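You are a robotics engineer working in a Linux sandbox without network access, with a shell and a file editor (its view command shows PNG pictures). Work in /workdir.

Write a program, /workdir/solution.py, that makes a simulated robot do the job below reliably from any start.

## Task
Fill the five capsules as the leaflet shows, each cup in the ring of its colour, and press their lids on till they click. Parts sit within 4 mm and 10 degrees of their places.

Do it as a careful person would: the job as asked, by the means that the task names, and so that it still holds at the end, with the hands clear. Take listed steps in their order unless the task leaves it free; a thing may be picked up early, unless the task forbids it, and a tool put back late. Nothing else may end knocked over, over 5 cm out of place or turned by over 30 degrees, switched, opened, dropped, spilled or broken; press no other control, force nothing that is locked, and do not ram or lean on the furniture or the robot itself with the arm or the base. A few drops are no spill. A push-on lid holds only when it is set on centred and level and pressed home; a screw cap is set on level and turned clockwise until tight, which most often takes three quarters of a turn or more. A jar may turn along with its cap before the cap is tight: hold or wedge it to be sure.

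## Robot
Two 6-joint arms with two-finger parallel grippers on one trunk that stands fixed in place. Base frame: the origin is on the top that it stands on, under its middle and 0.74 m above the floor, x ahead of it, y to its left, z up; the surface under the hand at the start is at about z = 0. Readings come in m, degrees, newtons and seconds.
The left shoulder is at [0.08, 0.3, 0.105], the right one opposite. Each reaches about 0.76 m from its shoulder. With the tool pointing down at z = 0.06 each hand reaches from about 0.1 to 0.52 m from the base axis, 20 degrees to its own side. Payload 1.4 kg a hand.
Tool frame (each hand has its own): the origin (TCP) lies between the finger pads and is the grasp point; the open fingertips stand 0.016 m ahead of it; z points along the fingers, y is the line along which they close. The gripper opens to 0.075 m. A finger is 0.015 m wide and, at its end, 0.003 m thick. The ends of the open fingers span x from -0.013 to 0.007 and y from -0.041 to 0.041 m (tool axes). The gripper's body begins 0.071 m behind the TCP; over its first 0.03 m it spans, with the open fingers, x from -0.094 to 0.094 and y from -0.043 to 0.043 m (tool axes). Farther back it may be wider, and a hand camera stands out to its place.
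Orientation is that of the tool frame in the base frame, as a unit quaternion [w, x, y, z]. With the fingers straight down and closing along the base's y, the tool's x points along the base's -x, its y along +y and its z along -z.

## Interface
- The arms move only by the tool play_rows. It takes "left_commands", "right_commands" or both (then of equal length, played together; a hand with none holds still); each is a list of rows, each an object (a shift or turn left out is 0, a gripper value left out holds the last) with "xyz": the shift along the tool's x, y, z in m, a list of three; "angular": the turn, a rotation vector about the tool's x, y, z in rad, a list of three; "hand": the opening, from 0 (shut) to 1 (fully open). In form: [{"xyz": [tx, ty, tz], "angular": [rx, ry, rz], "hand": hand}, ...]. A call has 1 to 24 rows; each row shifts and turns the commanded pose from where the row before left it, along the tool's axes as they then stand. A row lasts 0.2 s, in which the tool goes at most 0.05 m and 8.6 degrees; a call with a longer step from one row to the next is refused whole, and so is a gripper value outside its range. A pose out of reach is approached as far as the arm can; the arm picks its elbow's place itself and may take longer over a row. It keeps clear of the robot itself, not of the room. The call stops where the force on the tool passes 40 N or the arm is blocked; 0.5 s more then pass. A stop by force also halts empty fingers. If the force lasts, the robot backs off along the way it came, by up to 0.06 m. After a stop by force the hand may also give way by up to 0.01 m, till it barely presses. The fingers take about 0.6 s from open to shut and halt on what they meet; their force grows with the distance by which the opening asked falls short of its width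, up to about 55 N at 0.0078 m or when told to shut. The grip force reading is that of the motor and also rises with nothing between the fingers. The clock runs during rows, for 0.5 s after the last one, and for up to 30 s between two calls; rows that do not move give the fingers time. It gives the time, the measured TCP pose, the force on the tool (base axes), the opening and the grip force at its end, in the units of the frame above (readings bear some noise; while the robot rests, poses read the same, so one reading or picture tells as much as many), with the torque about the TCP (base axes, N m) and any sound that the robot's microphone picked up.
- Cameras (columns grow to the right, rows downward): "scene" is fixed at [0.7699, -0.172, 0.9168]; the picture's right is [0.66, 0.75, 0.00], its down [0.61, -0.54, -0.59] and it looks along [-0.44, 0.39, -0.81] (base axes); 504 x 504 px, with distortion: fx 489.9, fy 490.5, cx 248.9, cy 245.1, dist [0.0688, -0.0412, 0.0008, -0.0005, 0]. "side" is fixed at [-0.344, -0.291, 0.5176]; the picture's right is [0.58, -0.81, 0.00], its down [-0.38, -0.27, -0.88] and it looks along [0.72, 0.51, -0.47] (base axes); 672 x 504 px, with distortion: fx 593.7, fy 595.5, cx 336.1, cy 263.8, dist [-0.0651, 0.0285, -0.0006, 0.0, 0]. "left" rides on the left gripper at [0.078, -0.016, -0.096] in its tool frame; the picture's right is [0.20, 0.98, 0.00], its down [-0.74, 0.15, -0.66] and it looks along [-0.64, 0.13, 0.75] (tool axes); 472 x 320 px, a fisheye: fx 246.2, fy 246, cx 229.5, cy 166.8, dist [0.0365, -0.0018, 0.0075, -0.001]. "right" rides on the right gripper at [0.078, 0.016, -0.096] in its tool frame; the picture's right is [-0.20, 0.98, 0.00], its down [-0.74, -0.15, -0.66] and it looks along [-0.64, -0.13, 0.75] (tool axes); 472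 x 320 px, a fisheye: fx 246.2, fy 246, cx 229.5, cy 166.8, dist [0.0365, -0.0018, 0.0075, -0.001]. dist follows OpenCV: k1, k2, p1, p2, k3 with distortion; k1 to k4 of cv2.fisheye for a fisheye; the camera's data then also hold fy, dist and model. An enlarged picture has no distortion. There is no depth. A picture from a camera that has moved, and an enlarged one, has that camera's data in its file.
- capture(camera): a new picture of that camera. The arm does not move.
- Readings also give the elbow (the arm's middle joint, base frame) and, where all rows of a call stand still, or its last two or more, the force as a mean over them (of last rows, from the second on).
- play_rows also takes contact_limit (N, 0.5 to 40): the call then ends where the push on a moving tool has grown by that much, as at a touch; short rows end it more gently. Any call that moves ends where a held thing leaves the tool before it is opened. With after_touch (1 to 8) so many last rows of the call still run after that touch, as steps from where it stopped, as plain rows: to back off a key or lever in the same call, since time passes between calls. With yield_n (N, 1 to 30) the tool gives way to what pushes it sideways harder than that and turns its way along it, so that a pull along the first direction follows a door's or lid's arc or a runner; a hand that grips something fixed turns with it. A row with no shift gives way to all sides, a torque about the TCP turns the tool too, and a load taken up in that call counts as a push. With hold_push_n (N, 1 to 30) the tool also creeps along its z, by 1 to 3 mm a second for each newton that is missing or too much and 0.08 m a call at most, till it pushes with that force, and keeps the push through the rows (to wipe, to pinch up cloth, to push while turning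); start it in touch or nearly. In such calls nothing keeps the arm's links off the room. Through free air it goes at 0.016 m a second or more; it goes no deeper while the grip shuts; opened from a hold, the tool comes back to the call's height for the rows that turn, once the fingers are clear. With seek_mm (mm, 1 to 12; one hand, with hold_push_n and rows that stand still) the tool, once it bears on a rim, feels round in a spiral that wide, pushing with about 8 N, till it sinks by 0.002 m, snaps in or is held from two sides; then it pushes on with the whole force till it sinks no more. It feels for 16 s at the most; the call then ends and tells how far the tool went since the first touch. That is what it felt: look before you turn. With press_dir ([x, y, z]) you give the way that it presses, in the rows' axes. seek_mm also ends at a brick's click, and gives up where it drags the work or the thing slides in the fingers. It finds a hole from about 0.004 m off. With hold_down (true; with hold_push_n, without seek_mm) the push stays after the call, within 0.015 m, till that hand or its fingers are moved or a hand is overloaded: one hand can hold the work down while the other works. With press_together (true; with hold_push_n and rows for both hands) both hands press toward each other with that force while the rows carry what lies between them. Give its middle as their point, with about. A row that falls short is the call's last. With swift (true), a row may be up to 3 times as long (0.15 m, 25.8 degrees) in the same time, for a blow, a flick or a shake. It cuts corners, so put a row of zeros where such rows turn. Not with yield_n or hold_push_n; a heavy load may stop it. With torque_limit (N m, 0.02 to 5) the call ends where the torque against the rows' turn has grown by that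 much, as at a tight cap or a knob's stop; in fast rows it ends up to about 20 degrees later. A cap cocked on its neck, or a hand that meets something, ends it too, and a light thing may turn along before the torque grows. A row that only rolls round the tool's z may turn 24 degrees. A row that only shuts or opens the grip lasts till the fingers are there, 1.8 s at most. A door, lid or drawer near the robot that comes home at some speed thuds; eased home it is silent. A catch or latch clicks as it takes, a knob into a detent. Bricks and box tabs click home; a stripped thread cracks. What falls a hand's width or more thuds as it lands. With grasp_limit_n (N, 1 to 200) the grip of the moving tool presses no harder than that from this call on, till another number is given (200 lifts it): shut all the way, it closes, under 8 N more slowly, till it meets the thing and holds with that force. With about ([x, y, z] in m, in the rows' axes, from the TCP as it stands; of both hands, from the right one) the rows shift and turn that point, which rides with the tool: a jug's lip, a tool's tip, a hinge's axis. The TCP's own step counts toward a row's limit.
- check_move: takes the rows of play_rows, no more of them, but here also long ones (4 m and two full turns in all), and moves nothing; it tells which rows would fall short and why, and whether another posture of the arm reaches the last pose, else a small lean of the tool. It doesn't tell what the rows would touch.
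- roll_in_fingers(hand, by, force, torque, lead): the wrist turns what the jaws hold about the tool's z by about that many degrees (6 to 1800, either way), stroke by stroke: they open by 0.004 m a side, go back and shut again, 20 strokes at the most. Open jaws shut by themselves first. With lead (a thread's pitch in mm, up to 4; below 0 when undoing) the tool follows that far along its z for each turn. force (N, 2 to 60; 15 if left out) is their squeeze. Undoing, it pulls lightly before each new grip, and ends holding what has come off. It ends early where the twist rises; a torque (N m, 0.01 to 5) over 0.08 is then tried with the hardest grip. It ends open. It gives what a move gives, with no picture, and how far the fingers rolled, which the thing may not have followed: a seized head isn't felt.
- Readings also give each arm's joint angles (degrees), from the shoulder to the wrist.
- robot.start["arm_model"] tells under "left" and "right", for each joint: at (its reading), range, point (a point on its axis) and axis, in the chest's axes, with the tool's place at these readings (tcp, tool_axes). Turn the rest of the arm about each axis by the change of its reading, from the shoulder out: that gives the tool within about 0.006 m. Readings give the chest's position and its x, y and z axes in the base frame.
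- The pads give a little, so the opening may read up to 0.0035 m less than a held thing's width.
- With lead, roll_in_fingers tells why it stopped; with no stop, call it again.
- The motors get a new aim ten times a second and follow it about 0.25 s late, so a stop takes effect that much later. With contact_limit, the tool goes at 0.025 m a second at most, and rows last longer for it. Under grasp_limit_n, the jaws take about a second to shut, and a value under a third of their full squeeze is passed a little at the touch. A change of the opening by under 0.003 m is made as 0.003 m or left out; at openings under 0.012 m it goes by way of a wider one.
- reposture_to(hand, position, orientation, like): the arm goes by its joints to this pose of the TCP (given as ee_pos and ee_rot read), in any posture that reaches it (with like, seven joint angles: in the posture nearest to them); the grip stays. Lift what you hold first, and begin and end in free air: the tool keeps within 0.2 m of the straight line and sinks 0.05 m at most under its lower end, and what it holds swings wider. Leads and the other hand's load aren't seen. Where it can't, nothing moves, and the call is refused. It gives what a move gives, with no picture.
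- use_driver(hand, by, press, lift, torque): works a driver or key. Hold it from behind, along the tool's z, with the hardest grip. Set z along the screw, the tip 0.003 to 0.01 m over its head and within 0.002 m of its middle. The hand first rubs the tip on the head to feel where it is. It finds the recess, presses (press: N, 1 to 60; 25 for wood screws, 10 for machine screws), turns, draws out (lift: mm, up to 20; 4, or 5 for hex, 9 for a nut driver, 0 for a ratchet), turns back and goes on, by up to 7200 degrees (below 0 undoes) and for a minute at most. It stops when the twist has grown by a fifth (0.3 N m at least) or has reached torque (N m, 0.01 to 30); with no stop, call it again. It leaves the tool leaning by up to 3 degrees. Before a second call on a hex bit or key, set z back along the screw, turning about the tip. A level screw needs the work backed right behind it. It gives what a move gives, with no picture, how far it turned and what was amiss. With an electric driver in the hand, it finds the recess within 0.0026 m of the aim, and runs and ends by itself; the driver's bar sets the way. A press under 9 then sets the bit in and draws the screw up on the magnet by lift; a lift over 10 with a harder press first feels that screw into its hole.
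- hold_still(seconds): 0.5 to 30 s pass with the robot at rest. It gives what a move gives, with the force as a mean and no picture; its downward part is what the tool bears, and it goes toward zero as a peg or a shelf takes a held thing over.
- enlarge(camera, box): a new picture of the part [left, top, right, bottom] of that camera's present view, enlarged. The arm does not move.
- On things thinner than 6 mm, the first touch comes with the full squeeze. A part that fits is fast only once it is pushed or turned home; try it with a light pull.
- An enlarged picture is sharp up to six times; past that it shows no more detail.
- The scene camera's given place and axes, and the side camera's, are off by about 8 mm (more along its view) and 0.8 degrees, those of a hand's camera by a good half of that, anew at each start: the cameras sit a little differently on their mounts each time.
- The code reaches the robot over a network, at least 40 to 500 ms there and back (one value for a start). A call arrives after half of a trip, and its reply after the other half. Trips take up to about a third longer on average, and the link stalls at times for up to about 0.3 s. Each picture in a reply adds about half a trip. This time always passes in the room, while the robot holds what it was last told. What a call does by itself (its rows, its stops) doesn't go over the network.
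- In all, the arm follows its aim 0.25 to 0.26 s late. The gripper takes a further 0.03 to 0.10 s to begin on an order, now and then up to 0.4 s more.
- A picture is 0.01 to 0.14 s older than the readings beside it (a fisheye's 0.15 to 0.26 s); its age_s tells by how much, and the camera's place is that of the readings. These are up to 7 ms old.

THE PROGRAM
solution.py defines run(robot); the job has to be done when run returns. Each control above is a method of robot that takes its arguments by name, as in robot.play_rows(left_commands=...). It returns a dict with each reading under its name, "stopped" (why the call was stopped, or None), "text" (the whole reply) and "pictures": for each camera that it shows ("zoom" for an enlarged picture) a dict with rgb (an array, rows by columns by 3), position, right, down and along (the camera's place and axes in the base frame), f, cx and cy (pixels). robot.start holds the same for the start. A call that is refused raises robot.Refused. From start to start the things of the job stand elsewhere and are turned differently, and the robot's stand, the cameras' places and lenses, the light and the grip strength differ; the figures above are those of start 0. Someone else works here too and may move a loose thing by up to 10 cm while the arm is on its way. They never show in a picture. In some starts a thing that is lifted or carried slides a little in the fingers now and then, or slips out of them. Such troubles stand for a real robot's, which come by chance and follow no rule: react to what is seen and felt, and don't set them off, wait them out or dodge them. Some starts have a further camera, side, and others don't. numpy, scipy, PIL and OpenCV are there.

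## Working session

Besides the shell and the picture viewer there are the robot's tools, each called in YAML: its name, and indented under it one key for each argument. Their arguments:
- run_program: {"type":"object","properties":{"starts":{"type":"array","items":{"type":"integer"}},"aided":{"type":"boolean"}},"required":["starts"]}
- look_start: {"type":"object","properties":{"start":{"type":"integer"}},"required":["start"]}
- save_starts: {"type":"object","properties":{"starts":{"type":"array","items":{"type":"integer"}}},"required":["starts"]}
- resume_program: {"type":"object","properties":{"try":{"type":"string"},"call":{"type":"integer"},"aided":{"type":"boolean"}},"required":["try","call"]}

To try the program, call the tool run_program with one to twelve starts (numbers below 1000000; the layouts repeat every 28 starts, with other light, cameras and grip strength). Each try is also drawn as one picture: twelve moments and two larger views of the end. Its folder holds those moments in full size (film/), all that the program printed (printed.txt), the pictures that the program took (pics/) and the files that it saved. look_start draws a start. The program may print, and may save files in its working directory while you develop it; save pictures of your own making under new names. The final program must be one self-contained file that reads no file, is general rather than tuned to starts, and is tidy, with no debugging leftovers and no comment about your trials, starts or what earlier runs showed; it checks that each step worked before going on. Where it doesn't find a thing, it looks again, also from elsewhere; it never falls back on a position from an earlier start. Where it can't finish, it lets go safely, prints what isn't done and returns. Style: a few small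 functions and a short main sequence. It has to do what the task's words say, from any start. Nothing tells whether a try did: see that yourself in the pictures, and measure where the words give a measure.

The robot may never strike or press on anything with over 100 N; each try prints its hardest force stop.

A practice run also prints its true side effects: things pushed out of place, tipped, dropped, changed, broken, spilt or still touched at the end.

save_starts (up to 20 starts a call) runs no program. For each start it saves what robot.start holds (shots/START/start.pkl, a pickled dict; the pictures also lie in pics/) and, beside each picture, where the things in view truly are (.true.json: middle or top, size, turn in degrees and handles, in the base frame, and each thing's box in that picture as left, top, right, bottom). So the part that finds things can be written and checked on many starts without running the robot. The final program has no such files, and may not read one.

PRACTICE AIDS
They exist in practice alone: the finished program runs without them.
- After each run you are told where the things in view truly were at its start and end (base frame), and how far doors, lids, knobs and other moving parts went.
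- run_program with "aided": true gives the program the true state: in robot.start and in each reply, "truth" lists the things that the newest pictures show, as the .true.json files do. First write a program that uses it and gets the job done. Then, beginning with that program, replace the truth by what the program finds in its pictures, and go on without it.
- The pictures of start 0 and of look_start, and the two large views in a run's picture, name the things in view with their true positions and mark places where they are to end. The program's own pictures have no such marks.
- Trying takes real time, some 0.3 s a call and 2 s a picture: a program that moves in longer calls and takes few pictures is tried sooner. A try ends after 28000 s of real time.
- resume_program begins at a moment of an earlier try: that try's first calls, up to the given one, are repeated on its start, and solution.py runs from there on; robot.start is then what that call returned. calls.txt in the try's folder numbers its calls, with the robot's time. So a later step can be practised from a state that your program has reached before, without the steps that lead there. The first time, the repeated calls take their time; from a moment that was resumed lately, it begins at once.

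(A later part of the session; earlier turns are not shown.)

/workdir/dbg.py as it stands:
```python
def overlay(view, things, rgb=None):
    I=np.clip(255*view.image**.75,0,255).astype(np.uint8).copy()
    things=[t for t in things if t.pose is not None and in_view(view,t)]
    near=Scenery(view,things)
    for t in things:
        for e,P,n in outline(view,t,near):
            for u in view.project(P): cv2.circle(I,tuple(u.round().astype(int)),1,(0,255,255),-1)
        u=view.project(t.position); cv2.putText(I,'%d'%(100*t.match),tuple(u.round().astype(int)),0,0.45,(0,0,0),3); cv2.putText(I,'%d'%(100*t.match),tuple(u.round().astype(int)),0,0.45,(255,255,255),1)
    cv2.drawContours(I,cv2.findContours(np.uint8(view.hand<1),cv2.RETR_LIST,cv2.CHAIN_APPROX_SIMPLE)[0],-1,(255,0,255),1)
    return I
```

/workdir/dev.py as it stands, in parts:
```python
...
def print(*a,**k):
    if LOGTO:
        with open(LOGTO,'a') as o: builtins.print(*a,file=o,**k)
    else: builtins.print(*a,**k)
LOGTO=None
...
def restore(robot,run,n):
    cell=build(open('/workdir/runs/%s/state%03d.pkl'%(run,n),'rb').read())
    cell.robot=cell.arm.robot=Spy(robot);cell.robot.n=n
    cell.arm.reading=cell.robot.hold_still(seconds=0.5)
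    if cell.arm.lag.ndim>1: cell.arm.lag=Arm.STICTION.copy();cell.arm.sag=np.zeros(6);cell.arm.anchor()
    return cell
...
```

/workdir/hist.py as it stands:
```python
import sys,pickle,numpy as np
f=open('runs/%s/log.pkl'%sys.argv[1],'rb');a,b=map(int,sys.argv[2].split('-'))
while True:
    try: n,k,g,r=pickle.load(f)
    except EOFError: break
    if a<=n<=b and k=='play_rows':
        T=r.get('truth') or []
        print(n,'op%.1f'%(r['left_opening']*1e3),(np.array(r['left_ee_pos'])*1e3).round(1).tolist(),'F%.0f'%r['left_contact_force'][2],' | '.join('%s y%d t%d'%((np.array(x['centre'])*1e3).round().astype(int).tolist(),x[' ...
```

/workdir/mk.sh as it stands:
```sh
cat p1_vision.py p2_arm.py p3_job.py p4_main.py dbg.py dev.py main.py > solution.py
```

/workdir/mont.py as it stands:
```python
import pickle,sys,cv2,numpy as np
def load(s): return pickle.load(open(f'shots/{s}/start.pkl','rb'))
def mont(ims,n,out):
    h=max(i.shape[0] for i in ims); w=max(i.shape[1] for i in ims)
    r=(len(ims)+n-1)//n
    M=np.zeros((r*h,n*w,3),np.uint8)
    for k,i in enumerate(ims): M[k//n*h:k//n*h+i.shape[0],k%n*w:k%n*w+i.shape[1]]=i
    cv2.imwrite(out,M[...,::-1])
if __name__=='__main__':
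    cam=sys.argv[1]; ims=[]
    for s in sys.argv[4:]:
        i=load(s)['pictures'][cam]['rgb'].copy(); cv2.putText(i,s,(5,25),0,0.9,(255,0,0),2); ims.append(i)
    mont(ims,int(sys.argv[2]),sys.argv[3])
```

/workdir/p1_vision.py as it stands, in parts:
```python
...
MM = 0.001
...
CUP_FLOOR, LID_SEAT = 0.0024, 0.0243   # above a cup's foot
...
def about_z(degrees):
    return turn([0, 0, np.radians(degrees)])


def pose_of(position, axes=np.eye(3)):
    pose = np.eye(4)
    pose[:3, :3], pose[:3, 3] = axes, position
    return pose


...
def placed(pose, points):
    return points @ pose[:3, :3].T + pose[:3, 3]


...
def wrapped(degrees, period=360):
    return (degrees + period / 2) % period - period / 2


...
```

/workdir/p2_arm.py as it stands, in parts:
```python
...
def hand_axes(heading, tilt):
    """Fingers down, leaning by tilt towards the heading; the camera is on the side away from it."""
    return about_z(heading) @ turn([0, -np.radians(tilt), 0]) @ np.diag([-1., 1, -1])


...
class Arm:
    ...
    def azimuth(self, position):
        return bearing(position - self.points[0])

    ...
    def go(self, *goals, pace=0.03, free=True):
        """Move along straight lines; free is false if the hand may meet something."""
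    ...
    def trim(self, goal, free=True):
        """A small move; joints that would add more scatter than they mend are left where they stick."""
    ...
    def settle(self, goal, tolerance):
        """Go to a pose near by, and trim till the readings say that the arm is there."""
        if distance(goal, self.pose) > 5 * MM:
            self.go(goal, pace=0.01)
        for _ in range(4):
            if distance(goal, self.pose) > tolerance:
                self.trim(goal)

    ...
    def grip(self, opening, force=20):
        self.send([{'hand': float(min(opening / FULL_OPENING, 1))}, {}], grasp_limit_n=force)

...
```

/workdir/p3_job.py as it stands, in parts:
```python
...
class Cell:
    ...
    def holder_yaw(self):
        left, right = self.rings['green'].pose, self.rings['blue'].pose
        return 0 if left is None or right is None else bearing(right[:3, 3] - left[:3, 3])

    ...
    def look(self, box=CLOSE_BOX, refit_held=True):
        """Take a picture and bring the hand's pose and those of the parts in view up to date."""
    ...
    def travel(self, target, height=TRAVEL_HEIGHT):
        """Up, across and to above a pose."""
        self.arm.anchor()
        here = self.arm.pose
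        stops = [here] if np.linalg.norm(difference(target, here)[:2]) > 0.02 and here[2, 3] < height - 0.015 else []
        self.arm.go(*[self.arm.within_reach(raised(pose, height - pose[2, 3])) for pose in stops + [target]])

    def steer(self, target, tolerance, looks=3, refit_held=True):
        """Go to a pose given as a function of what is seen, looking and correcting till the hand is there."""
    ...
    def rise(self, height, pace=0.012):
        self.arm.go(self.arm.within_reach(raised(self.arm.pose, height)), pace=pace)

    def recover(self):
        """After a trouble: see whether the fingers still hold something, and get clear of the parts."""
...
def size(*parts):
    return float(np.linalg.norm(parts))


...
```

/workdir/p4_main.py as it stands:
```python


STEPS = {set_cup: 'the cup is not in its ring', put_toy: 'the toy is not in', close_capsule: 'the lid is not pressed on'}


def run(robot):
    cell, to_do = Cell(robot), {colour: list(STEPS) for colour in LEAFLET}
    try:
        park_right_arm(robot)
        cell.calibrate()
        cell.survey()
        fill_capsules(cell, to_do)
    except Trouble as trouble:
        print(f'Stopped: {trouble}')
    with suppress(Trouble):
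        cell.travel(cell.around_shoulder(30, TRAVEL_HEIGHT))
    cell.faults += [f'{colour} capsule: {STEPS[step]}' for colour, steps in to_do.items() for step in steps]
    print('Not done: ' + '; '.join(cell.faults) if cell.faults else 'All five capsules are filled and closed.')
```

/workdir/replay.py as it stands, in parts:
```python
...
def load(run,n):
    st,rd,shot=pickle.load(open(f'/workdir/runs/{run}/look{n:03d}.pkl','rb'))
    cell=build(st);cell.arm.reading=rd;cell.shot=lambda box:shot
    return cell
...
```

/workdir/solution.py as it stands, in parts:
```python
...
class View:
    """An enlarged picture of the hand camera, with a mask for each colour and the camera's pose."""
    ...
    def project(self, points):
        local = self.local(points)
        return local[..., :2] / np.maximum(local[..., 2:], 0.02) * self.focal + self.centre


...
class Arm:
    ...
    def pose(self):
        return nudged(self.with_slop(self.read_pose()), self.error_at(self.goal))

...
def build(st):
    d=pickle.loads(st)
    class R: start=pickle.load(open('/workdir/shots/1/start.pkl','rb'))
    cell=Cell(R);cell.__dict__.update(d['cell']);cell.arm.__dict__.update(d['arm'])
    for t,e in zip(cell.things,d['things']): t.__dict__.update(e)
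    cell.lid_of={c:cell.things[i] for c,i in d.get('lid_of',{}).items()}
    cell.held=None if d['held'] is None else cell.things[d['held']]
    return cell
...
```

```bash
cd /workdir && grep "^== " runs/034_start25/log.txt | head -12; cat > main.py <<'E'
def tr(cell,*w):
    x=[x for x in cell.arm.reading.get('truth') or [] if all(q in x['name'] for q in w)]
    return np.array([*np.array(x[0]['centre'])*1e3,x[0]['yaw'],x[0]['tilt']]) if x else np.full(5,np.nan)
def series(cell,colour,tip,heights,wide):
    arm,toy,cup=cell.arm,cell.toys[colour],cell.cups[colour]
    yaw=cell.holder_yaw();heading=min([yaw+h for h in toy.shape.headings],key=lambda h:abs(wrapped(h-arm.azimuth(cup.position))))
    axes=hand_axes(heading,20);X=about_z(heading)[:,0];Y=about_z(heading)[:,1]
    def P(h,x=0,y=0): return pose_of(cup.position+(0,0,CUP_FLOOR+(tip+h)*MM)-axes@(.0008,0,.016)+(X*x+Y*y)*MM,axes)
    arm.grip(wide*MM);cell.travel(P(0));cell.look();cell.steer(lambda:P(22),.7*MM,4)
    out={}
    for k,h in enumerate(heights):
        off=(tr(cell,toy.name)-tr(cell,colour,'cup'))[:3];ox,oy=off@X,off@Y
        if abs(oy)>(wide-toy.shape.width)/2+1.2 or tr(cell,toy.name)[4]>10: builtins.print('abort',off);break
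        if k%4==0: cell.steer(lambda:P(10),.6*MM,2)
        s=np.clip(ox/2,-1.5,1.5)
        arm.go(P(0,s,np.clip(oy/3,-.7,.7)),pace=.004,free=False);arm.grip(0,toy.shape.force);z0=tr(cell,toy.name)[2]
        arm.go(P(h+1.5,-s),pace=.004,free=False);arm.settle(P(h,-s),.7*MM)
        arm.grip(0,1);a,c=tr(cell,toy.name),tr(cell,colour,'cup');o0=arm.opening
        arm.grip(arm.opening+.003,1);b,d=tr(cell,toy.name),tr(cell,colour,'cup')
        out.setdefault(h,[]).append('z%d t%d o%.1f(%+.0f,%+.0f y%+.0f%s)'%(np.nan_to_num(a[2]-b[2]),np.nan_to_num(a[4]),(arm.opening-o0)*1e3,(b-a)[:3]@X,(b-a)[:3]@Y,(b-a)[3],' c%.0f'%size(*(d-c)[:2]) if size(*(d-c)[:2])>1.1 else ''))
        if wide*MM-arm.opening>.0025: arm.grip(wide*MM)
    for h in out: builtins.print(toy.name,h,' '.join(out[h]).replace('+0','0').replace('-0','0'))
    cell.rise(.03,.004)
def run(robot):
    global LOGTO;LOGTO='log.txt'
    cell=restore(robot,'034_start25',369)
    for a in(('blue',12.5,[1,5]*12,18),('pink',14,[1,4]*10+[10]*8,21)):
        try: series(cell,*a)
        except Trouble as e: builtins.print(e);cell.recover()
E
sh mk.sh
```

```text
== survey: call 42, t=76
== set_cup green True: call 75, t=120
== set_cup pink True: call 106, t=166
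== set_cup blue True: call 135, t=207
== set_cup red True: call 161, t=239
== set_cup yellow True: call 188, t=276
== put_toy green True: call 224, t=326
== put_toy pink True: call 252, t=365
== put_toy blue True: call 292, t=423
== put_toy red True: call 322, t=464
== put_toy yellow True: call 370, t=528
== close_capsule green True: call 409, t=586
```

```bash
cd /workdir && sed -i "s/'034_start25',369/'034_start25',370/" main.py && sh mk.sh
```

```text
(no output)
```

resume_program:
  try: "034_start25"
  call: 370
  aided: true

```text
start 25: the program ran to its end; ended at 1262 s after 498 calls; force stops 0; side effects: none; picture: runs/035_start25/film.png
truly, at the start (base frame, m): capsule holder middle [0.368, 0.141, 0.024], turned -135.0 degrees; green capsule cup middle [0.54, 0.367, 0.021], turned -135.0 degrees; toy duck middle [0.549, 0.269, 0.017], turned -135.0 degrees; pink capsule cup middle [0.637, 0.357, 0.021], turned -135.0 degrees; toy die middle [0.284, 0.004, 0.015], turned -135.0 degrees; blue capsule cup middle [0.583, 0.411, 0.021], turned -135.0 degrees; toy car middle [0.506, 0.226, 0.014], turned -135.0 degrees; red capsule cup middle [0.452, 0.279, 0.021], turned -135.0 degrees; star eraser middle [0.241, -0.041, 0.014], turned -135.0 degrees; yellow capsule cup middle [0.496, 0.323, 0.021], turned -135.0 degrees; bouncy ball middle [0.593, 0.313, 0.017], turned -135.0 degrees; clear capsule lid middle [0.152, -0.128, 0.019], turned -135.0 degrees; clear capsule lid middle [0.23, 0.057, 0.019], turned -135.0 degrees; clear capsule lid middle [0.186, 0.013, 0.019], turned -135.0 degrees; clear capsule lid middle [0.142, -0.03, 0.019], turned -135.0 degrees; clear capsule lid middle [0.098, -0.074, 0.019], turned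 -135.0 degrees
truly, at the end (base frame, m): capsule holder middle [0.368, 0.141, 0.024], turned -135.0 degrees; green capsule cup middle [0.437, 0.167, 0.043], turned -166.0 degrees; toy duck middle [0.438, 0.165, 0.042], turned -134.0 degrees; pink capsule cup middle [0.39, 0.119, 0.043], turned -164.0 degrees; toy die middle [0.386, 0.122, 0.04], turned -136.0 degrees; blue capsule cup middle [0.341, 0.071, 0.043], turned 165.0 degrees; toy car middle [0.341, 0.071, 0.039], turned -137.0 degrees; red capsule cup middle [0.37, 0.187, 0.043], turned -151.0 degrees; star eraser middle [0.371, 0.185, 0.039], turned -135.0 degrees; yellow capsule cup middle [0.321, 0.139, 0.043], turned -167.0 degrees; bouncy ball middle [0.321, 0.139, 0.042], turned -170.0 degrees; clear capsule lid middle [0.152, -0.128, 0.019], turned -135.0 degrees; clear capsule lid middle [0.23, 0.057, 0.019], turned -135.0 degrees; clear capsule lid middle [0.186, 0.013, 0.019], turned -135.0 degrees; clear capsule lid middle [0.142, -0.03, 0.019], turned -135.0 degrees; clear capsule lid middle [0.098, -0.074, 0.019], turned -135.0 degrees
car 1 z0 t0 o3.0(-1,-1 y0) z1 t0 o3.0(0,0 y+1) z1 t1 o3.0(-1,-1 y0) z1 t0 o2.8(0,0 y0) z2 t1 o3.0(0,0 y-1) z3 t1 o3.7(0,0 y-1) z0 t0 o3.0(+1,+1 y0) z1 t0 o3.0(0,0 y0) z1 t2 o3.0(+1,-1 y-2) z2 t1 o3.0(-3,-1 y-2) z2 t1 o3.0(+1,+1 y0) z2 t1 o3.0(+1,-1 y-1)
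car 5 z6 t0 o3.0(-1,0 y0) z6 t0 o3.7(0,0 y-1) z6 t0 o3.0(0,0 y0) z5 t0 o3.0(+4,-1 y+1) z4 t0 o3.0(+1,0 y0) z2 t0 o3.0(0,0 y0) z3 t0 o3.0(-1,-1 y-2) z5 t0 o3.0(0,+1 y+3) z4 t1 o3.0(+3,0 y0) z5 t1 o3.0(0,0 y+1) z5 t1 o3.0(0,0 y+1) z6 t1 o3.0(0,0 y0)
die 1 z0 t1 o2.8(0,0 y+4) z1 t1 o3.0(0,-1 y-2) z0 t1 o3.0(0,0 y0) z0 t0 o3.2(-1,+1 y+1) z0 t0 o3.0(+1,-1 y-1) z0 t0 o3.0(+1,+1 y0) z1 t0 o3.0(-1,0 y-6) z0 t0 o3.2(+1,-1 y+1) z0 t0 o3.0(+1,+1 y-1) z0 t1 o3.2(-1,-1 y0)
die 4 z2 t0 o3.2(0,0 y0) z3 t0 o3.0(0,0 y+1) z3 t0 o3.0(-1,-1 y0) z3 t2 o3.0(-1,-1 y0) z4 t1 o3.0(0,0 y0) z5 t5 o3.0(+1,0 y+1) z3 t1 o3.0(-1,-1 y-1) z4 t0 o3.2(-3,0 y+3) z3 t0 o3.0(0,0 y0) z5 t1 o3.2(+1,+1 y0)
die 10 z8 t1 o2.8(+1,-1 y-6) z10 t1 o3.5(-1,-1 y+2) z8 t1 o3.5(0,-1 y0) z8 t2 o2.8(0,0 y0) z7 t1 o3.2(-1,-1 y0) z11 t1 o0.7(-1,+1 y0) z8 t1 o3.5(0,-1 y0) z9 t1 o3.5(0,0 y0)
```

```bash
cd /workdir && cp main.py old/main_exp035.py && cat > main.py <<'E'
def tr(cell,*w):
    x=[x for x in cell.arm.reading.get('truth') or [] if all(q in x['name'] for q in w)]
    return np.array([*np.array(x[0]['centre'])*1e3,x[0]['yaw'],x[0]['tilt']]) if x else np.full(5,np.nan)
def run(robot):
    global LOGTO;LOGTO='log.txt'
    cell=restore(robot,'034_start25',188);arm=cell.arm;cup=cell.cups['pink']
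    for lean,tips in((20,(24,20,16,13,10,7)),(12,(20,13)),(28,(20,13))):
        axes=hand_axes(-45,lean)
        def P(h): return pose_of(cup.position+(0,0,CUP_FLOOR+h*MM)-axes@(.0008,0,.016),axes)
        arm.grip(.013);cell.travel(P(0));cell.look();cell.steer(lambda:P(35),.7*MM,4)
        for tip in tips:
            cell.steer(lambda:P(tip),.6*MM,3);z=(placed(arm.pose,np.array([.0008,0,.016]))-cup.position)/MM-(0,0,2.4);c=tr(cell,'pink','cup');o=[]
            for w in range(16,40,3):
                arm.grip(w*MM,1);d=tr(cell,'pink','cup')
                o.append('%.1f/%.0fN%s'%(arm.opening*1e3,arm.reading['left_grip_force'],'*' if np.abs(d-c).max()>1.5 else ''))
                if w*MM-arm.opening>.0018: break
            builtins.print(lean,z.round(1),' '.join(o[-4:]),(d-c).round());arm.grip(.013,1)
        cell.rise(.04)
E
sh mk.sh
```

```text
(no output)
```

resume_program:
  try: "034_start25"
  call: 188
  aided: true

```text
start 25: the program ran to its end; ended at 508 s after 176 calls; force stops 0; side effects: none; picture: runs/036_start25/film.png
truly, at the start (base frame, m): capsule holder middle [0.368, 0.141, 0.024], turned -135.0 degrees; green capsule cup middle [0.54, 0.367, 0.021], turned -135.0 degrees; toy duck middle [0.549, 0.269, 0.017], turned -135.0 degrees; pink capsule cup middle [0.637, 0.357, 0.021], turned -135.0 degrees; toy die middle [0.284, 0.004, 0.015], turned -135.0 degrees; blue capsule cup middle [0.583, 0.411, 0.021], turned -135.0 degrees; toy car middle [0.506, 0.226, 0.014], turned -135.0 degrees; red capsule cup middle [0.452, 0.279, 0.021], turned -135.0 degrees; star eraser middle [0.241, -0.041, 0.014], turned -135.0 degrees; yellow capsule cup middle [0.496, 0.323, 0.021], turned -135.0 degrees;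 bouncy ball middle [0.593, 0.313, 0.017], turned -135.0 degrees; clear capsule lid middle [0.152, -0.128, 0.019], turned -135.0 degrees; clear capsule lid middle [0.23, 0.057, 0.019], turned -135.0 degrees; clear capsule lid middle [0.186, 0.013, 0.019], turned -135.0 degrees; clear capsule lid middle [0.142, -0.03, 0.019], turned -135.0 degrees; clear capsule lid middle [0.098, -0.074, 0.019], turned -135.0 degrees
truly, at the end (base frame, m): capsule holder middle [0.368, 0.141, 0.024], turned -135.0 degrees; green capsule cup middle [0.437, 0.167, 0.043], turned -167.0 degrees; toy duck middle [0.549, 0.269, 0.017], turned -135.0 degrees; pink capsule cup middle [0.39, 0.119, 0.043], turned -171.0 degrees; toy die middle [0.284, 0.004, 0.015], turned -135.0 degrees; blue capsule cup middle [0.342, 0.072, 0.043], turned 169.0 degrees; toy car middle [0.506, 0.226, 0.014], turned -135.0 degrees; red capsule cup middle [0.37, 0.186, 0.043], turned -156.0 degrees; star eraser middle [0.241, -0.041, 0.014], turned -135.0 degrees; yellow capsule cup middle [0.321, 0.139, 0.043], turned -167.0 degrees; bouncy ball middle [0.593, 0.313, 0.017], turned -135.0 degrees; clear capsule lid middle [0.152, -0.128, 0.019], turned -135.0 degrees; clear capsule lid middle [0.23, 0.057, 0.019], turned -135.0 degrees; clear capsule lid middle [0.186, 0.013, 0.019], turned -135.0 degrees; clear capsule lid middle [0.142, -0.03, 0.019], turned -135.0 degrees; clear capsule lid middle [0.098, -0.074, 0.019], turned -135.0 degrees
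20 [ 0.1 -0.7 24.5] 21.9/0N 24.8/0N 27.1/0N 27.8/0N [0. 0. 0. 1. 1.]
20 [-0.2 -0.3 20.6] 18.9/0N 21.9/0N 24.6/0N 25.3/0N [0. 0. 0. 0. 0.]
20 [-0.1  0.1 16.8] 16.3/0N 19.3/0N 22.3/0N 23.0/0N [0. 1. 0. 0. 1.]
20 [ 0.3 -0.4 12.8] 15.9/0N 18.9/0N 20.5/0N 20.9/0N [ 0.  1.  0. -1.  0.]
20 [ 0.3 -0.2  9.8] 16.1/0N 17.0/0N [0. 0. 0. 1. 1.]
20 [ 0.4 -0.2  8. ] 15.0/0N 15.2/0N [ 0.  0.  0. -1.  1.]
12 [ 0.  -0.1 19.6] 19.1/0N 22.3/0N 25.3/0N 25.8/0N [ 0. -1.  0.  0.  0.]
12 [ 0.3  0.1 14. ] 15.9/0N 18.9/0N 20.9/0N 21.9/0N* [ 1. -1.  0.  0.  2.]
28 [-0.3 -0.2 20.5] 18.9/0N 21.9/0N 24.2/0N* 24.6/0N* [ 0.  1.  1. -1.  4.]
28 [-0.1  0.  13.5] 14.5/0N 17.0/0N [0. 0. 0. 0. 1.]
```

```bash
cd /workdir; cut -c1-130 runs/031_*/printed.txt | tail -n +20; python3 - <<'E'
import pickle,numpy as np
f=open('runs/035_start25/log.pkl','rb');P=[]
while True:
    try:n,k,a,r=pickle.load(f)
    except EOFError: break
    if k=='play_rows': P.append((n,a,r))
g=lambda r,*w:next((np.r_[np.array(x['centre'])*1e3,x['yaw'],x['tilt']] for x in r.get('truth') or [] if all(q in x['name'] for q in w)),np.full(5,np.nan))
for (n0,a0,r0),(n,a,r) in zip(P,P[1:]):
    c=a['left_commands']
    if c[0].get('hand',0)>0 and a0['left_commands'][0].get('hand')==0:
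        t='car' if r0['left_opening']<.015 else 'die';d=g(r,t)-g(r0,t)
        if np.hypot(*d[:2])>2 or abs(d[3])>3 or r['left_opening']-r0['left_opening']<.002: print(n,t,'cmd %.2f'%(c[0]['hand']*75),'op %.1f>%.1f'%(r0['left_opening']*1e3,r['left_opening']*1e3),'F',r0['left_grip_force'],d,'tcp',((np.array(r['left_ee_pos'])-r0['left_ee_pos'])*1e3).round(1),'dt %.2f'%(r['time']-r0['time']),g(r0,t)-g(r0,'blue' if t=='car' else 'pink','cup'))
E
```

```text
car f4 y-0.6 | grip [0 0 0 1 0] F7.2,6.0 op12.4 | up [-1  0  6  1  1] | drop [ 0  0 -6  0 -1]
car f15 y+0.5 | grip [1 0 0 0 0] F12.4,5.9 op11.3 | up [2 0 5 0 0] | drop [ 0  0 -5  0  0]
car f4 y+0.6 | grip [ 1  0  0 -3  0] F5.3,5.4 op12.5 | up [ 0  0  5 -3  0] | drop [ 0  0 -5  0  0]
452 car cmd 15.60 op 12.6>15.6 F 3.7 [ 3.  2. -5.  1.  0.] tcp [ 0.2  0.4 -0.1] dt 0.90 [   0.    1.    2. -302.    0.]
542 car cmd 14.50 op 11.5>14.5 F 5.8 [ 2.  2. -4.  0. -1.] tcp [0.2 0.2 0. ] dt 1.10 [   0.    0.    1. -300.    1.]
549 car cmd 15.40 op 12.4>15.4 F 5.1 [-1. -3. -2. -2.  1.] tcp [-0.1 -0.6  0.1] dt 1.00 [  -1.   -2.   -1. -299.    1.]
625 die cmd 20.70 op 17.7>20.5 F 6.3 [0. 0. 0. 4. 0.] tcp [0.7 0.4 0.5] dt 0.90 [-1.  1. -3. 31.  1.]
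729 die cmd 20.70 op 17.7>20.7 F 6.4 [-1.  1. -1. -6.  1.] tcp [ 0.  -0.1  0. ] dt 0.90 [ 0.  0. -2. 32.  0.]
753 die cmd 20.50 op 17.5>20.7 F 6.4 [-2.  2. -4.  3.  0.] tcp [-0.1  0.   0. ] dt 1.20 [-1.  1.  2. 30.  0.]
805 die cmd 20.70 op 17.7>20.5 F 6.7 [ 0. -2. -8. -6. -1.] tcp [-0.1 -0.3  0. ] dt 1.40 [-3.  2.  6. 33.  1.]
854 die cmd 20.70 op 17.7>18.4 F 6.3 [  0.   1. -11.   0.  -1.] tcp [0.1 0.  0. ] dt 1.60 [-2.  2.  8. 33.  1.]
```

```bash
cd /workdir && cp main.py old/main_exp036.py && cat > main.py <<'E'
def tr(cell,*w):
    x=[x for x in cell.arm.reading.get('truth') or [] if all(q in x['name'] for q in w)]
    return np.array([*np.array(x[0]['centre'])*1e3,x[0]['yaw'],x[0]['tilt']]) if x else np.full(5,np.nan)
def series(cell,colour,tip,gaps,wide):
    arm,toy,cup=cell.arm,cell.toys[colour],cell.cups[colour]
    yaw=cell.holder_yaw();heading=min([yaw+h for h in toy.shape.headings],key=lambda h:abs(wrapped(h-arm.azimuth(cup.position))))
    axes=hand_axes(heading,18);X=about_z(heading)[:,0];Y=about_z(heading)[:,1]
    def P(h,x=0,y=0): return pose_of(cup.position+(0,0,CUP_FLOOR+(tip+h)*MM)-axes@(.0008,0,.016)+(X*x+Y*y)*MM,axes)
    arm.grip(wide*MM);cell.travel(P(0));cell.look();cell.steer(lambda:P(22),.7*MM,4)
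    f=lambda d:'%+.0f,%+.0f,%+.0f y%+.0f t%.0f'%(d[:3]@X,d[:3]@Y,*d[2:])
    for k,gap in enumerate(gaps):
        off=(tr(cell,toy.name)-tr(cell,colour,'cup'))[:3];ox,oy=off@X,off@Y
        if abs(oy)>(wide-toy.shape.width)/2+1.2 or tr(cell,toy.name)[4]>10: builtins.print('abort',off);break
        if k%3==0: cell.steer(lambda:P(8),.6*MM,2)
        s=np.clip(ox/2,-1.5,1.5)
        arm.go(P(0,s,np.clip(oy/3,-.7,.7)),pace=.004,free=False);arm.grip(0,toy.shape.force)
        arm.go(P(4,-s),pace=.004,free=False);arm.settle(P(3,-s),.8*MM);arm.trim(P(-1.2,-s),free=False)
        arm.grip(0,1);a,c=tr(cell,toy.name),tr(cell,colour,'cup');o0=arm.opening
        arm.grip(arm.opening+gap*MM,1);b,d=tr(cell,toy.name),tr(cell,colour,'cup');o1=arm.opening
        cell.rise(.009,.004);e,h=tr(cell,toy.name),tr(cell,colour,'cup')
        builtins.print(gap,'o%.1f+%.1f'%(o0*1e3,(o1-o0)*1e3),('open '+f(b-a)+' cup '+f(d-c)+' | rise '+f(e-b)+' cup '+f(h-d)).replace('+0','0').replace('-0','0').replace(' y0','').replace(' t0','').replace('0,0,0','.'))
        if arm.opening<.0195: arm.grip(.025)
        if abs(arm.opening-wide*MM)>.002: arm.grip(wide*MM)
    cell.rise(.03,.004)
def run(robot):
    global LOGTO;LOGTO='log.txt'
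    cell=restore(robot,'034_start25',370)
    try: series(cell,'pink',13.5,[3,3,3,3,2.2,2.2,1.4,1.4,1.4,.8,.8,1.8],21)
    except Trouble as e: builtins.print(e)
E
sh mk.sh
```

```text
(no output)
```

resume_program:
  try: "034_start25"
  call: 370
  aided: true

```text
start 25: the program ran to its end; ended at 765 s after 159 calls; force stops 0; side effects: none; picture: runs/037_start25/film.png
truly, at the start (base frame, m): capsule holder middle [0.368, 0.141, 0.024], turned -135.0 degrees; green capsule cup middle [0.54, 0.367, 0.021], turned -135.0 degrees; toy duck middle [0.549, 0.269, 0.017], turned -135.0 degrees; pink capsule cup middle [0.637, 0.357, 0.021], turned -135.0 degrees; toy die middle [0.284, 0.004, 0.015], turned -135.0 degrees; blue capsule cup middle [0.583, 0.411, 0.021], turned -135.0 degrees; toy car middle [0.506, 0.226, 0.014], turned -135.0 degrees; red capsule cup middle [0.452, 0.279, 0.021], turned -135.0 degrees; star eraser middle [0.241, -0.041, 0.014], turned -135.0 degrees; yellow capsule cup middle [0.496, 0.323, 0.021], turned -135.0 degrees; bouncy ball middle [0.593, 0.313, 0.017], turned -135.0 degrees; clear capsule lid middle [0.152, -0.128, 0.019], turned -135.0 degrees; clear capsule lid middle [0.23, 0.057, 0.019], turned -135.0 degrees; clear capsule lid middle [0.186, 0.013, 0.019], turned -135.0 degrees; clear capsule lid middle [0.142, -0.03, 0.019], turned -135.0 degrees; clear capsule lid middle [0.098, -0.074, 0.019], turned -135.0 degrees
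truly, at the end (base frame, m): capsule holder middle [0.368, 0.141, 0.024], turned -135.0 degrees; green capsule cup middle [0.437, 0.167, 0.043], turned -166.0 degrees; toy duck middle [0.438, 0.165, 0.042], turned -134.0 degrees; pink capsule cup middle [0.39, 0.119, 0.043], turned -169.0 degrees; toy die middle [0.386, 0.121, 0.04], turned -135.0 degrees; blue capsule cup middle [0.342, 0.072, 0.043], turned 169.0 degrees; toy car middle [0.342, 0.072, 0.039], turned -136.0 degrees; red capsule cup middle [0.37, 0.187, 0.043], turned -151.0 degrees; star eraser middle [0.371, 0.185, 0.039], turned -135.0 degrees; yellow capsule cup middle [0.321, 0.139, 0.043], turned -167.0 degrees; bouncy ball middle [0.321, 0.139, 0.042], turned -170.0 degrees; clear capsule lid middle [0.152, -0.128, 0.019], turned -135.0 degrees; clear capsule lid middle [0.23, 0.057, 0.019], turned -135.0 degrees; clear capsule lid middle [0.186, 0.013, 0.019], turned -135.0 degrees; clear capsule lid middle [0.142, -0.03, 0.019], turned -135.0 degrees; clear capsule lid middle [0.098, -0.074, 0.019], turned -135.0 degrees
3 o17.5+3.0 open . y+1 t1 cup -1,+1,+1 y+1 t2 | rise . t-2 cup . y+1 t-2
3 o17.7+3.0 open . cup 0,0,+1 | rise . cup .
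3 o17.7+3.0 open . t-1 cup 0,0,+1 | rise . cup .
3 o17.7+3.0 open . y+4 t-1 cup -1,0,+1 y+4 | rise . cup .
2.2 o17.5+1.4 open 0,+1,0 t-1 cup . y+1 | rise . cup .
2.2 o17.7+0.5 open . t-1 cup 0,0,+1 | rise . cup .
1.4 o17.7+0.5 open -1,-1,0 y-1 t-1 cup . y-1 | rise +1,+1,0 y+1 cup 0,0,-1
1.4 o17.7+0.7 open -1,+1,-1 y-1 t-1 cup 0,0,+1 | rise +1,-1,0 y+1 cup .
1.4 o17.7+0.0 open . y+2 t1 cup +1,+1,0 y-4 | rise 0,0,+8 cup .
0.8 o17.7+0.0 open -1,0,0 y+1 t-1 cup . | rise 0,0,+8 cup .
0.8 o17.7+1.4 open . y-1 cup -1,-1,+1 y+1 | rise . y+1 cup .
1.8 o17.7+0.9 open +1,+1,-1 t-1 cup . | rise -1,-1,0 y+1 cup .
```

```bash
cd /workdir && python3 hist.py 037_start25 380-450 die pink_cup | awk 'NR>2' | cut -c1-110 | head -48
```

```text
382 op20.9 [386.0, 117.5, 70.4] F-1 [389, 119, 40] y-135 t0 | [389, 119, 43] y-166 t0
384 op20.9 [385.2, 116.6, 70.3] F-0 [389, 119, 40] y-135 t0 | [389, 119, 43] y-166 t0
385 op20.9 [385.8, 117.2, 70.5] F-1 [389, 119, 40] y-135 t0 | [389, 119, 43] y-166 t0
386 op20.9 [385.5, 116.8, 70.6] F0 [389, 119, 40] y-135 t0 | [389, 119, 43] y-166 t0
387 op20.9 [385.5, 116.8, 70.6] F0 [389, 119, 40] y-135 t0 | [389, 119, 43] y-166 t0
389 op20.9 [385.1, 116.5, 62.6] F0 [388, 118, 41] y-135 t3 | [389, 119, 43] y-166 t3
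390 op17.3 [385.1, 116.5, 62.7] F-0 [388, 119, 40] y-135 t1 | [390, 119, 43] y-168 t0
391 op17.3 [384.4, 117.1, 64.7] F-1 [388, 120, 42] y-135 t1 | [389, 118, 43] y-170 t0
392 op17.3 [385.8, 116.7, 62.1] F-1 [389, 120, 40] y-136 t1 | [389, 118, 42] y-170 t0
393 op17.5 [385.9, 116.9, 62.2] F-1 [389, 120, 40] y-136 t1 | [389, 118, 42] y-170 t0
394 op20.5 [385.8, 116.5, 62.2] F1 [389, 120, 40] y-135 t2 | [389, 119, 43] y-169 t2
395 op20.7 [384.7, 118.1, 69.3] F-1 [389, 120, 40] y-135 t0 | [389, 119, 43] y-168 t0
396 op20.7 [385.5, 117.7, 62.8] F0 [389, 121, 40] y-135 t1 | [389, 119, 43] y-168 t1
397 op17.3 [385.8, 118.0, 62.9] F1 [388, 121, 40] y-135 t0 | [389, 119, 42] y-168 t0
398 op17.3 [384.5, 117.5, 64.8] F0 [387, 120, 42] y-135 t0 | [389, 119, 42] y-168 t0
399 op17.3 [385.5, 115.8, 65.0] F0 [388, 119, 42] y-135 t0 | [389, 119, 42] y-168 t0
400 op17.3 [385.3, 116.3, 64.9] F0 [388, 120, 42] y-135 t0 | [389, 119, 42] y-168 t0
401 op17.3 [385.1, 116.7, 62.8] F-0 [388, 120, 40] y-135 t0 | [389, 119, 42] y-168 t0
402 op17.7 [385.1, 116.5, 62.9] F-0 [388, 120, 40] y-135 t0 | [389, 119, 42] y-168 t0
403 op20.7 [385.2, 116.4, 63.0] F-0 [388, 120, 40] y-135 t0 | [389, 119, 43] y-168 t0
404 op20.7 [385.1, 116.1, 70.6] F-1 [388, 120, 40] y-135 t0 | [389, 119, 43] y-168 t0
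405 op20.7 [384.8, 116.4, 62.3] F-0 [387, 120, 40] y-135 t1 | [389, 119, 43] y-167 t1
406 op17.3 [384.7, 116.3, 62.2] F-0 [387, 120, 40] y-135 t0 | [389, 119, 42] y-167 t0
407 op17.3 [385.1, 116.7, 65.6] F0 [387, 121, 43] y-135 t0 | [389, 119, 42] y-167 t0
408 op17.3 [385.9, 116.0, 62.0] F-0 [388, 120, 40] y-135 t1 | [389, 119, 42] y-167 t0
409 op17.7 [385.9, 115.9, 62.1] F-1 [388, 120, 40] y-135 t1 | [389, 119, 42] y-167 t0
410 op20.7 [385.9, 115.8, 62.2] F-0 [388, 120, 40] y-135 t0 | [389, 119, 43] y-167 t0
411 op20.7 [386.4, 116.1, 69.4] F0 [388, 120, 40] y-135 t0 | [389, 119, 43] y-167 t0
412 op20.7 [383.9, 117.8, 69.1] F-0 [388, 120, 40] y-135 t0 | [389, 119, 43] y-167 t0
413 op20.7 [386.1, 117.0, 69.2] F1 [388, 120, 40] y-135 t0 | [389, 119, 43] y-167 t0
414 op20.7 [385.4, 116.2, 69.2] F0 [388, 120, 40] y-135 t0 | [389, 119, 43] y-167 t0
415 op20.7 [385.6, 116.4, 69.3] F1 [388, 120, 40] y-135 t0 | [389, 119, 43] y-167 t0
417 op20.7 [385.5, 116.7, 69.3] F-1 [388, 120, 40] y-135 t0 | [389, 119, 43] y-167 t0
418 op20.7 [385.7, 116.8, 69.4] F0 [388, 120, 40] y-135 t0 | [389, 119, 43] y-167 t0
419 op20.7 [385.7, 117.1, 69.4] F-0 [388, 120, 40] y-135 t0 | [389, 119, 42] y-167 t0
420 op20.7 [385.5, 116.7, 69.4] F0 [388, 120, 40] y-135 t0 | [389, 119, 42] y-167 t0
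422 op20.5 [385.1, 116.5, 62.2] F-0 [388, 120, 40] y-135 t2 | [389, 119, 43] y-167 t2
423 op17.3 [385.1, 116.3, 62.2] F-0 [388, 120, 40] y-135 t1 | [390, 119, 42] y-167 t0
424 op17.3 [385.6, 116.3, 66.4] F-0 [389, 120, 44] y-135 t1 | [390, 119, 42] y-167 t0
425 op17.3 [385.1, 115.9, 64.3] F-1 [388, 120, 42] y-135 t1 | [390, 119, 42] y-167 t0
426 op17.3 [384.9, 116.2, 62.2] F-0 [388, 120, 40] y-135 t1 | [390, 119, 42] y-167 t0
427 op17.7 [384.9, 116.1, 62.2] F0 [388, 120, 40] y-135 t1 | [390, 119, 42] y-167 t0
428 op20.7 [385.5, 116.0, 62.8] F0 [388, 120, 40] y-131 t0 | [389, 120, 43] y-163 t0
429 op20.7 [386.0, 115.6, 70.3] F-1 [388, 120, 40] y-131 t0 | [389, 120, 43] y-163 t0
430 op20.5 [385.0, 116.1, 62.1] F-0 [387, 120, 40] y-133 t2 | [389, 120, 43] y-164 t2
431 op17.3 [385.0, 116.2, 62.0] F0 [388, 120, 40] y-135 t0 | [389, 120, 42] y-165 t0
432 op17.3 [385.8, 115.7, 66.5] F0 [389, 120, 45] y-135 t0 | [389, 120, 42] y-165 t0
433 op17.3 [383.8, 117.0, 63.1] F-0 [386, 121, 41] y-135 t1 | [389, 119, 43] y-165 t1
```

```bash
cd /workdir && cp main.py old/main_exp037.py; cat ev4.py | head -30; python3 ev4.py 029 | cut -c1-200;python3 ev4.py 030 | cut -c1-200; python3 ev4.py 034 | cut -c1-200
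```

```text
# things that moved while not held, from the truth in the log
import sys,glob,pickle,numpy as np
for d in sorted(sum((glob.glob('runs/%s*'%a) for a in sys.argv[1].split(',')),[])):
    try: f=open(d+'/log.pkl','rb')
    except FileNotFoundError: continue
    last={};op=1;out=[];pos=np.zeros(3)
    while True:
        try: n,k,a,r=pickle.load(f)
        except EOFError: break
        pos=r.get('left_ee_pos',pos);op=r.get('left_opening',op)
        if r['stopped'] or 'thud' in r['text']: out.append('%d STOP %s %s at %s'%(n,r['stopped'],'thud' if 'thud' in r['text'] else '',pos))
        T=r.get('truth') or []
        for x in T:
            c=np.array(x['centre']);nm=x['name']
            if 'lid' in nm:
                L=last.setdefault('lids',[])
                if c[2]<.021 and size_ok(c,L) if False else False: pass
                if c[2]<.03 and np.linalg.norm(c-pos)>.06 and not any(np.linalg.norm(c-l)<.003 for l in L):
                    if len(L)>=5: out.append('%d lid at %s t%d'%(n,(c*1e3).astype(int),x['tilt']))
                    L.append(c)
                continue
            if nm in last and np.linalg.norm(c-last[nm][0])>.004 and (c[2]<.0215 or 'holder' in nm) and (last[nm][0][2]<.0215 or 'holder' in nm or True): out.append('%d %s %s->%s y%d t%d hand %s'%(n,nm,(last[nm][0]*1e3).astype(int),(c*1e3).astype(int),x['yaw'],x['tilt'],(np.array(pos)*1e3).astype(int)))
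            last[nm]=(c,n)
    if out: print(d[5:]);print('   '+'\n   '.join(out[:12]))
029_start10
   218 toy duck [549 269  17]->[546 274  18] y-122 t53 hand [547 266  34]
   349 bouncy ball [593 313  17]->[543 371  17] y-141 t114 hand [589 315  61]
029_start20
   48 green capsule cup [540 367  21]->[561 345  21] y-124 t0 hand [536 364  49]
029_start23
   117 blue capsule cup [583 411  21]->[555 353  21] y-135 t0 hand [579 413  67]
   699 lid at [198  20  19] t0
030_start10
   471 lid at [ 151 -108   19] t0
030_start20
   308 STOP stopped in row 7 (left hand): the held thing left the tool; the commanded pose is now the measured one  at [0.2667, -0.0026, 0.1322]
   308 star eraser [240 -42  14]->[246 -54  14] y-135 t0 hand [266  -2 132]
030_start24
   490 lid at [236  63  19] t0
   490 lid at [205  26  19] t0
   491 lid at [240  67  19] t0
   491 lid at [210  30  19] t0
   492 lid at [166  10  19] t0
   493 lid at [253  70  19] t0
   493 lid at [234  25  19] t0
   494 lid at [265  58  19] t0
   494 lid at [274  11  19] t0
   495 lid at [269  55  19] t0
   495 lid at [276   8  19] t0
   497 lid at [284   5  19] t0
030_start3
   457 lid at [137 -16  19] t0
   458 lid at [239  68  19] t0
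   458 lid at [173  57  19] t0
   458 lid at [ 44 -56  16] t9
   471 lid at [269 -24  19] t0
034_start26
   1 STOP stopped (right hand): the arm was blocked; the commanded pose is now the measured one  at [0.4005, 0.2912, 0.1065]
034_start27
   1 STOP stopped (right hand): the force on the tool passed its limit at 40 N (the readings are from after the stop); the commanded pose is now the measured one  at [0.4003, 0.2919, 0.1155]
034_start31
   1 STOP stopped (right hand): the force on the tool passed its limit at 40 N (the readings are from after the stop); the commanded pose is now the measured one  at [0.3989, 0.2913, 0.115]
034_start33
   1 STOP stopped (right hand): the arm was blocked; the commanded pose is now the measured one  at [0.3997, 0.2917, 0.1148]
   266 toy die [284   4  15]->[253   3  15] y-128 t0 hand [280   5  47]
034_start35
   1 STOP stopped (right hand): the force on the tool passed its limit at 40 N (the readings are from after the stop); the commanded pose is now the measured one  at [0.2176, 0.6202, 0.101]
   454 STOP stopped in row 9 (left hand): the held thing left the tool; the commanded pose is now the measured one  at [0.2056, 0.0117, 0.1312]
   454 lid at [108 143  18] t151
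   455 lid at [107 150  13] t180
```

```bash
cd /workdir && grep -n "star" runs/034_start31/log.txt | cut -c1-230 | head -14; cat sh2.py | head -12; ls runs/034_start31/L31* runs/034_start31/L32*
```

```text
8: [30] look 2.2s miss [-0.4 -0.4  1.7 -1.  -0.5  0.2] jump [ 0.3  0.8 -0.9  0.8  0.  -0.3]  +lid +lid +die +star 
15:MAP yaw -134.8 pink ring [-0. 32.]; blue ring [67.9 32. ]; green ring [-68.2  32. ]; yellow ring [ 34.1 -30. ]; red ring [-33.7 -30.1]; pink cup [-347.6   40.4]; blue cup [-347.4  -37.3]; green cup [-283.7  -37.7]; yellow cup [
170:put_toy, red: the star can't be made out
189:   release star est [ 0.5 -0.4 22.2 -0.1 -0.1 -0. ] true ['[370. 185.  61.] y-135 t1']
192:   inspect star [ 0.5  0.   0.   0.  -0.  -0.4] m1.00 s1.00
193:   TRUE  star eraser [371. 185.  39.] y-135 t0
241:   TRUE  toy car [340.  71.  39.] y-135 t0; star eraser [371. 186.  39.] y-135 t0; clear lid [438. 167.  65.] y-64 t0
262:   TRUE  capsule holder [367. 142.  24.] y-135 t0; toy die [388. 121.  40.] y-135 t0; blue cup [341.  72.  43.] y172 t0; star eraser [370. 186.  39.] y-135 t0; clear lid [389. 119.  65.] y-88 t0; clear lid [437. 167.  65.] y-6
306:   TRUE  green cup [437. 168.  43.] y-154 t0; toy car [339.  70.  39.] y-135 t0; red cup [369. 187.  43.] y-162 t0; star eraser [370. 186.  39.] y-136 t0; yellow cup [320. 139.  43.] y-167 t0; clear lid [369. 187.  65.] y-66 t
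import sys,cv2
from mont import mont
ims=[]
for a in sys.argv[1:]:
    run,ns=a.split(':')
    for n in ns.split(','):
        I=cv2.imread(f'runs/{run}/L{int(n):03d}.jpg')[...,::-1].copy();cv2.putText(I,run.split('start')[1]+':'+n,(5,465),0,0.7,(255,255,0),2);ims.append(I)
mont(ims,min(len(ims),3 if len(ims)<=9 else 4),'v/a.png')
runs/034_start31/L313.jpg
runs/034_start31/L318.jpg
runs/034_start31/L320.jpg
runs/034_start31/L324.jpg
runs/034_start31/L329.jpg
```

```bash
cd /workdir && sed -n 164,182p runs/034_start31/log.txt | cut -c1-200; rm -f v/a.png; python3 sh2.py 034_start31:318,320,324
```

```text
   inspect car [-1.1 -1.2 -0.  -0.   0.   0.4] m1.00 s1.00
   TRUE  toy car [340.  70.  39.] y-135 t0
== put_toy blue True: call 314, t=529
 [315] grip 36.0 -> 36.5 mm, 0.0 N
 [318] look 0.1s miss [ 1.6 -0.7  1.2  0.3 -0.3  0.1] jump [-0.6  0.3 -0.7 -0.2  0.2 -0. ]   
 [320] look 0.1s miss [ 0.4  0.3  1.   0.1 -0.5  0.2] jump [-0.  -0.2  0.  -0.1  0.2 -0.2]   
put_toy, red: the star can't be made out
TROUBLE call 320 held None tool [242.7 -41.1  42.6] opening 0.0365
== trouble: call 320, t=540
 [321] grip 44.5 -> 44.4 mm, 0.0 N
 [324] look 0.1s miss [-3.2 -1.  -0.7  0.   0.2 -0.5] jump [ 1.7  1.  -0.1  0.1 -0.2  0.4]   
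   TRUE after trouble 
 [326] grip 36.0 -> 35.6 mm, 0.1 N
 [329] look 0.1s miss [ 2.3  0.8  1.2 -0.3 -0.2  0.3] jump [-1.  -0.5 -0.5  0.   0.1 -0.3]   
 [331] look 0.1s miss [ 1.9  1.7  0.1  0.  -0.4  0.2] jump [-0.9 -0.6 -0.  -0.1  0.1 -0.1]   
 [334] look 0.1s miss [-2.2 -1.8  0.8  0.1  0.2  0.2] jump [2.5 1.4 0.  0.1 0.1 0.3]   
 [339] look 0.2s miss [ 0.  -0.5  0.1  0.6 -0.5  0.1] jump [-0.4 -0.4  0.1  0.  -0.  -0.1]   
 [340] grip 0.0 -> 23.5 mm, 14.8 N
 [341] look 0.1s miss [-0.1 -0.   0.  -0.1  0.   0. ] jump [ 0.  -0.1 -0.1 -0.   0.  -0. ]   
```

View /workdir/v/a.png

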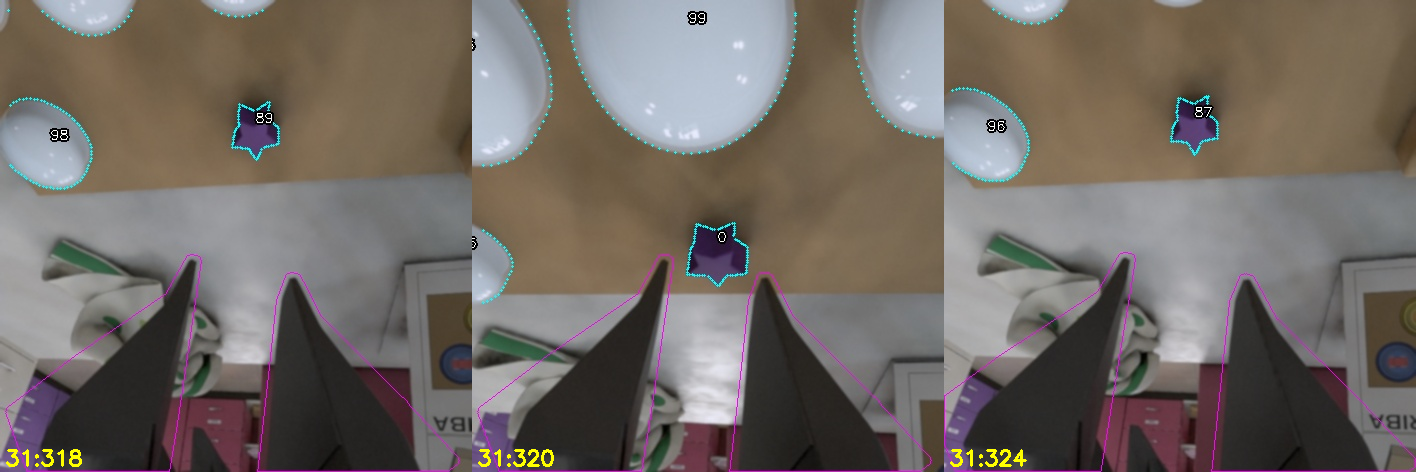

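```bash
cd /workdir && cat replay.py | head -30; export OMP_NUM_THREADS=1; python3 - <<'E'
import pickle,numpy as np,cv2
from solution import *
import builtins;print=builtins.print
for n in (318,320,331,334,339):
    st,rd,z=pickle.load(open('runs/034_start31/look%03d.pkl'%n,'rb'));d=pickle.loads(st)
    v=View(z,d['cell']['white']);h,s,val=cv2.split(cv2.cvtColor(v.image,cv2.COLOR_RGB2HSV))
    m=cv2.dilate(v.masks['purple'],np.ones((3,3)))>0
    c=build(st);c.arm.reading=rd
    v.pose=c.arm.pose@c.mount
    t=c.toys['red'];u=v.project(t.position+[0,0,.007]).astype(int)
    box=(slice(u[1]-14,u[1]+14),slice(u[0]-14,u[0]+14))
    print(n,u,'hue',np.percentile(h[box],[5,25,50,75,95]),'sat',np.percentile(s[box],[5,25,50,75,95])*100,'val',np.percentile(val[box],[5,50,95])*100,'mask %.2f'%v.masks['purple'][box].mean())
E
```

```text
import sys,glob
exec(''.join(open(f).read() for f in('p1_vision.py','p2_arm.py','p3_job.py','dbg.py','dev.py')))
from mont import mont
def load(run,n):
    st,rd,shot=pickle.load(open(f'/workdir/runs/{run}/look{n:03d}.pkl','rb'))
    cell=build(st);cell.arm.reading=rd;cell.shot=lambda box:shot
    return cell
def relook(run,n):
    cell=load(run,n);return cell,_look(cell)
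if __name__=='__main__':
    ims=[]
    for a in sys.argv[1:]:
        run,n=a.split(':');cell,v=relook(run,int(n));ims.append(overlay(v,cell.things))
        print(a,[(t.name,round(float(t.match),2),round(float(t.shown),2)) for t in cell.things if t.pose is not None and in_view(v,t)])
    mont(ims,min(3,len(ims)),'v/a.png')
318 [253 127] hue [267.8 269.7 271.1 272.8 278.2] sat [51.9 53.4 56.  67.7 70.1] val [11.7 30.5 35.2] mask 1.00
320 [243 253] hue [268.1 270.3 272.7 275.9 278.7] sat [43.4 47.2 66.9 68.3 69.4] val [12.3 15.4 30.2] mask 1.00
331 [246 251] hue [269.2 270.8 272.7 274.4 278.7] sat [43.8 46.4 67.2 68.8 70.2] val [12.2 16.3 30.4] mask 1.00
334 [240 280] hue [267.3 270.9 274.6 277.3 281. ] sat [33.4 47.9 68.2 70.  71.6] val [10.6 13.2 29. ] mask 0.80
339 [239 279] hue [268.1 270.9 272.4 276.1 278.1] sat [33.5 44.  69.8 71.3 72.9] val [10.3 13.5 26.9] mask 0.77
```

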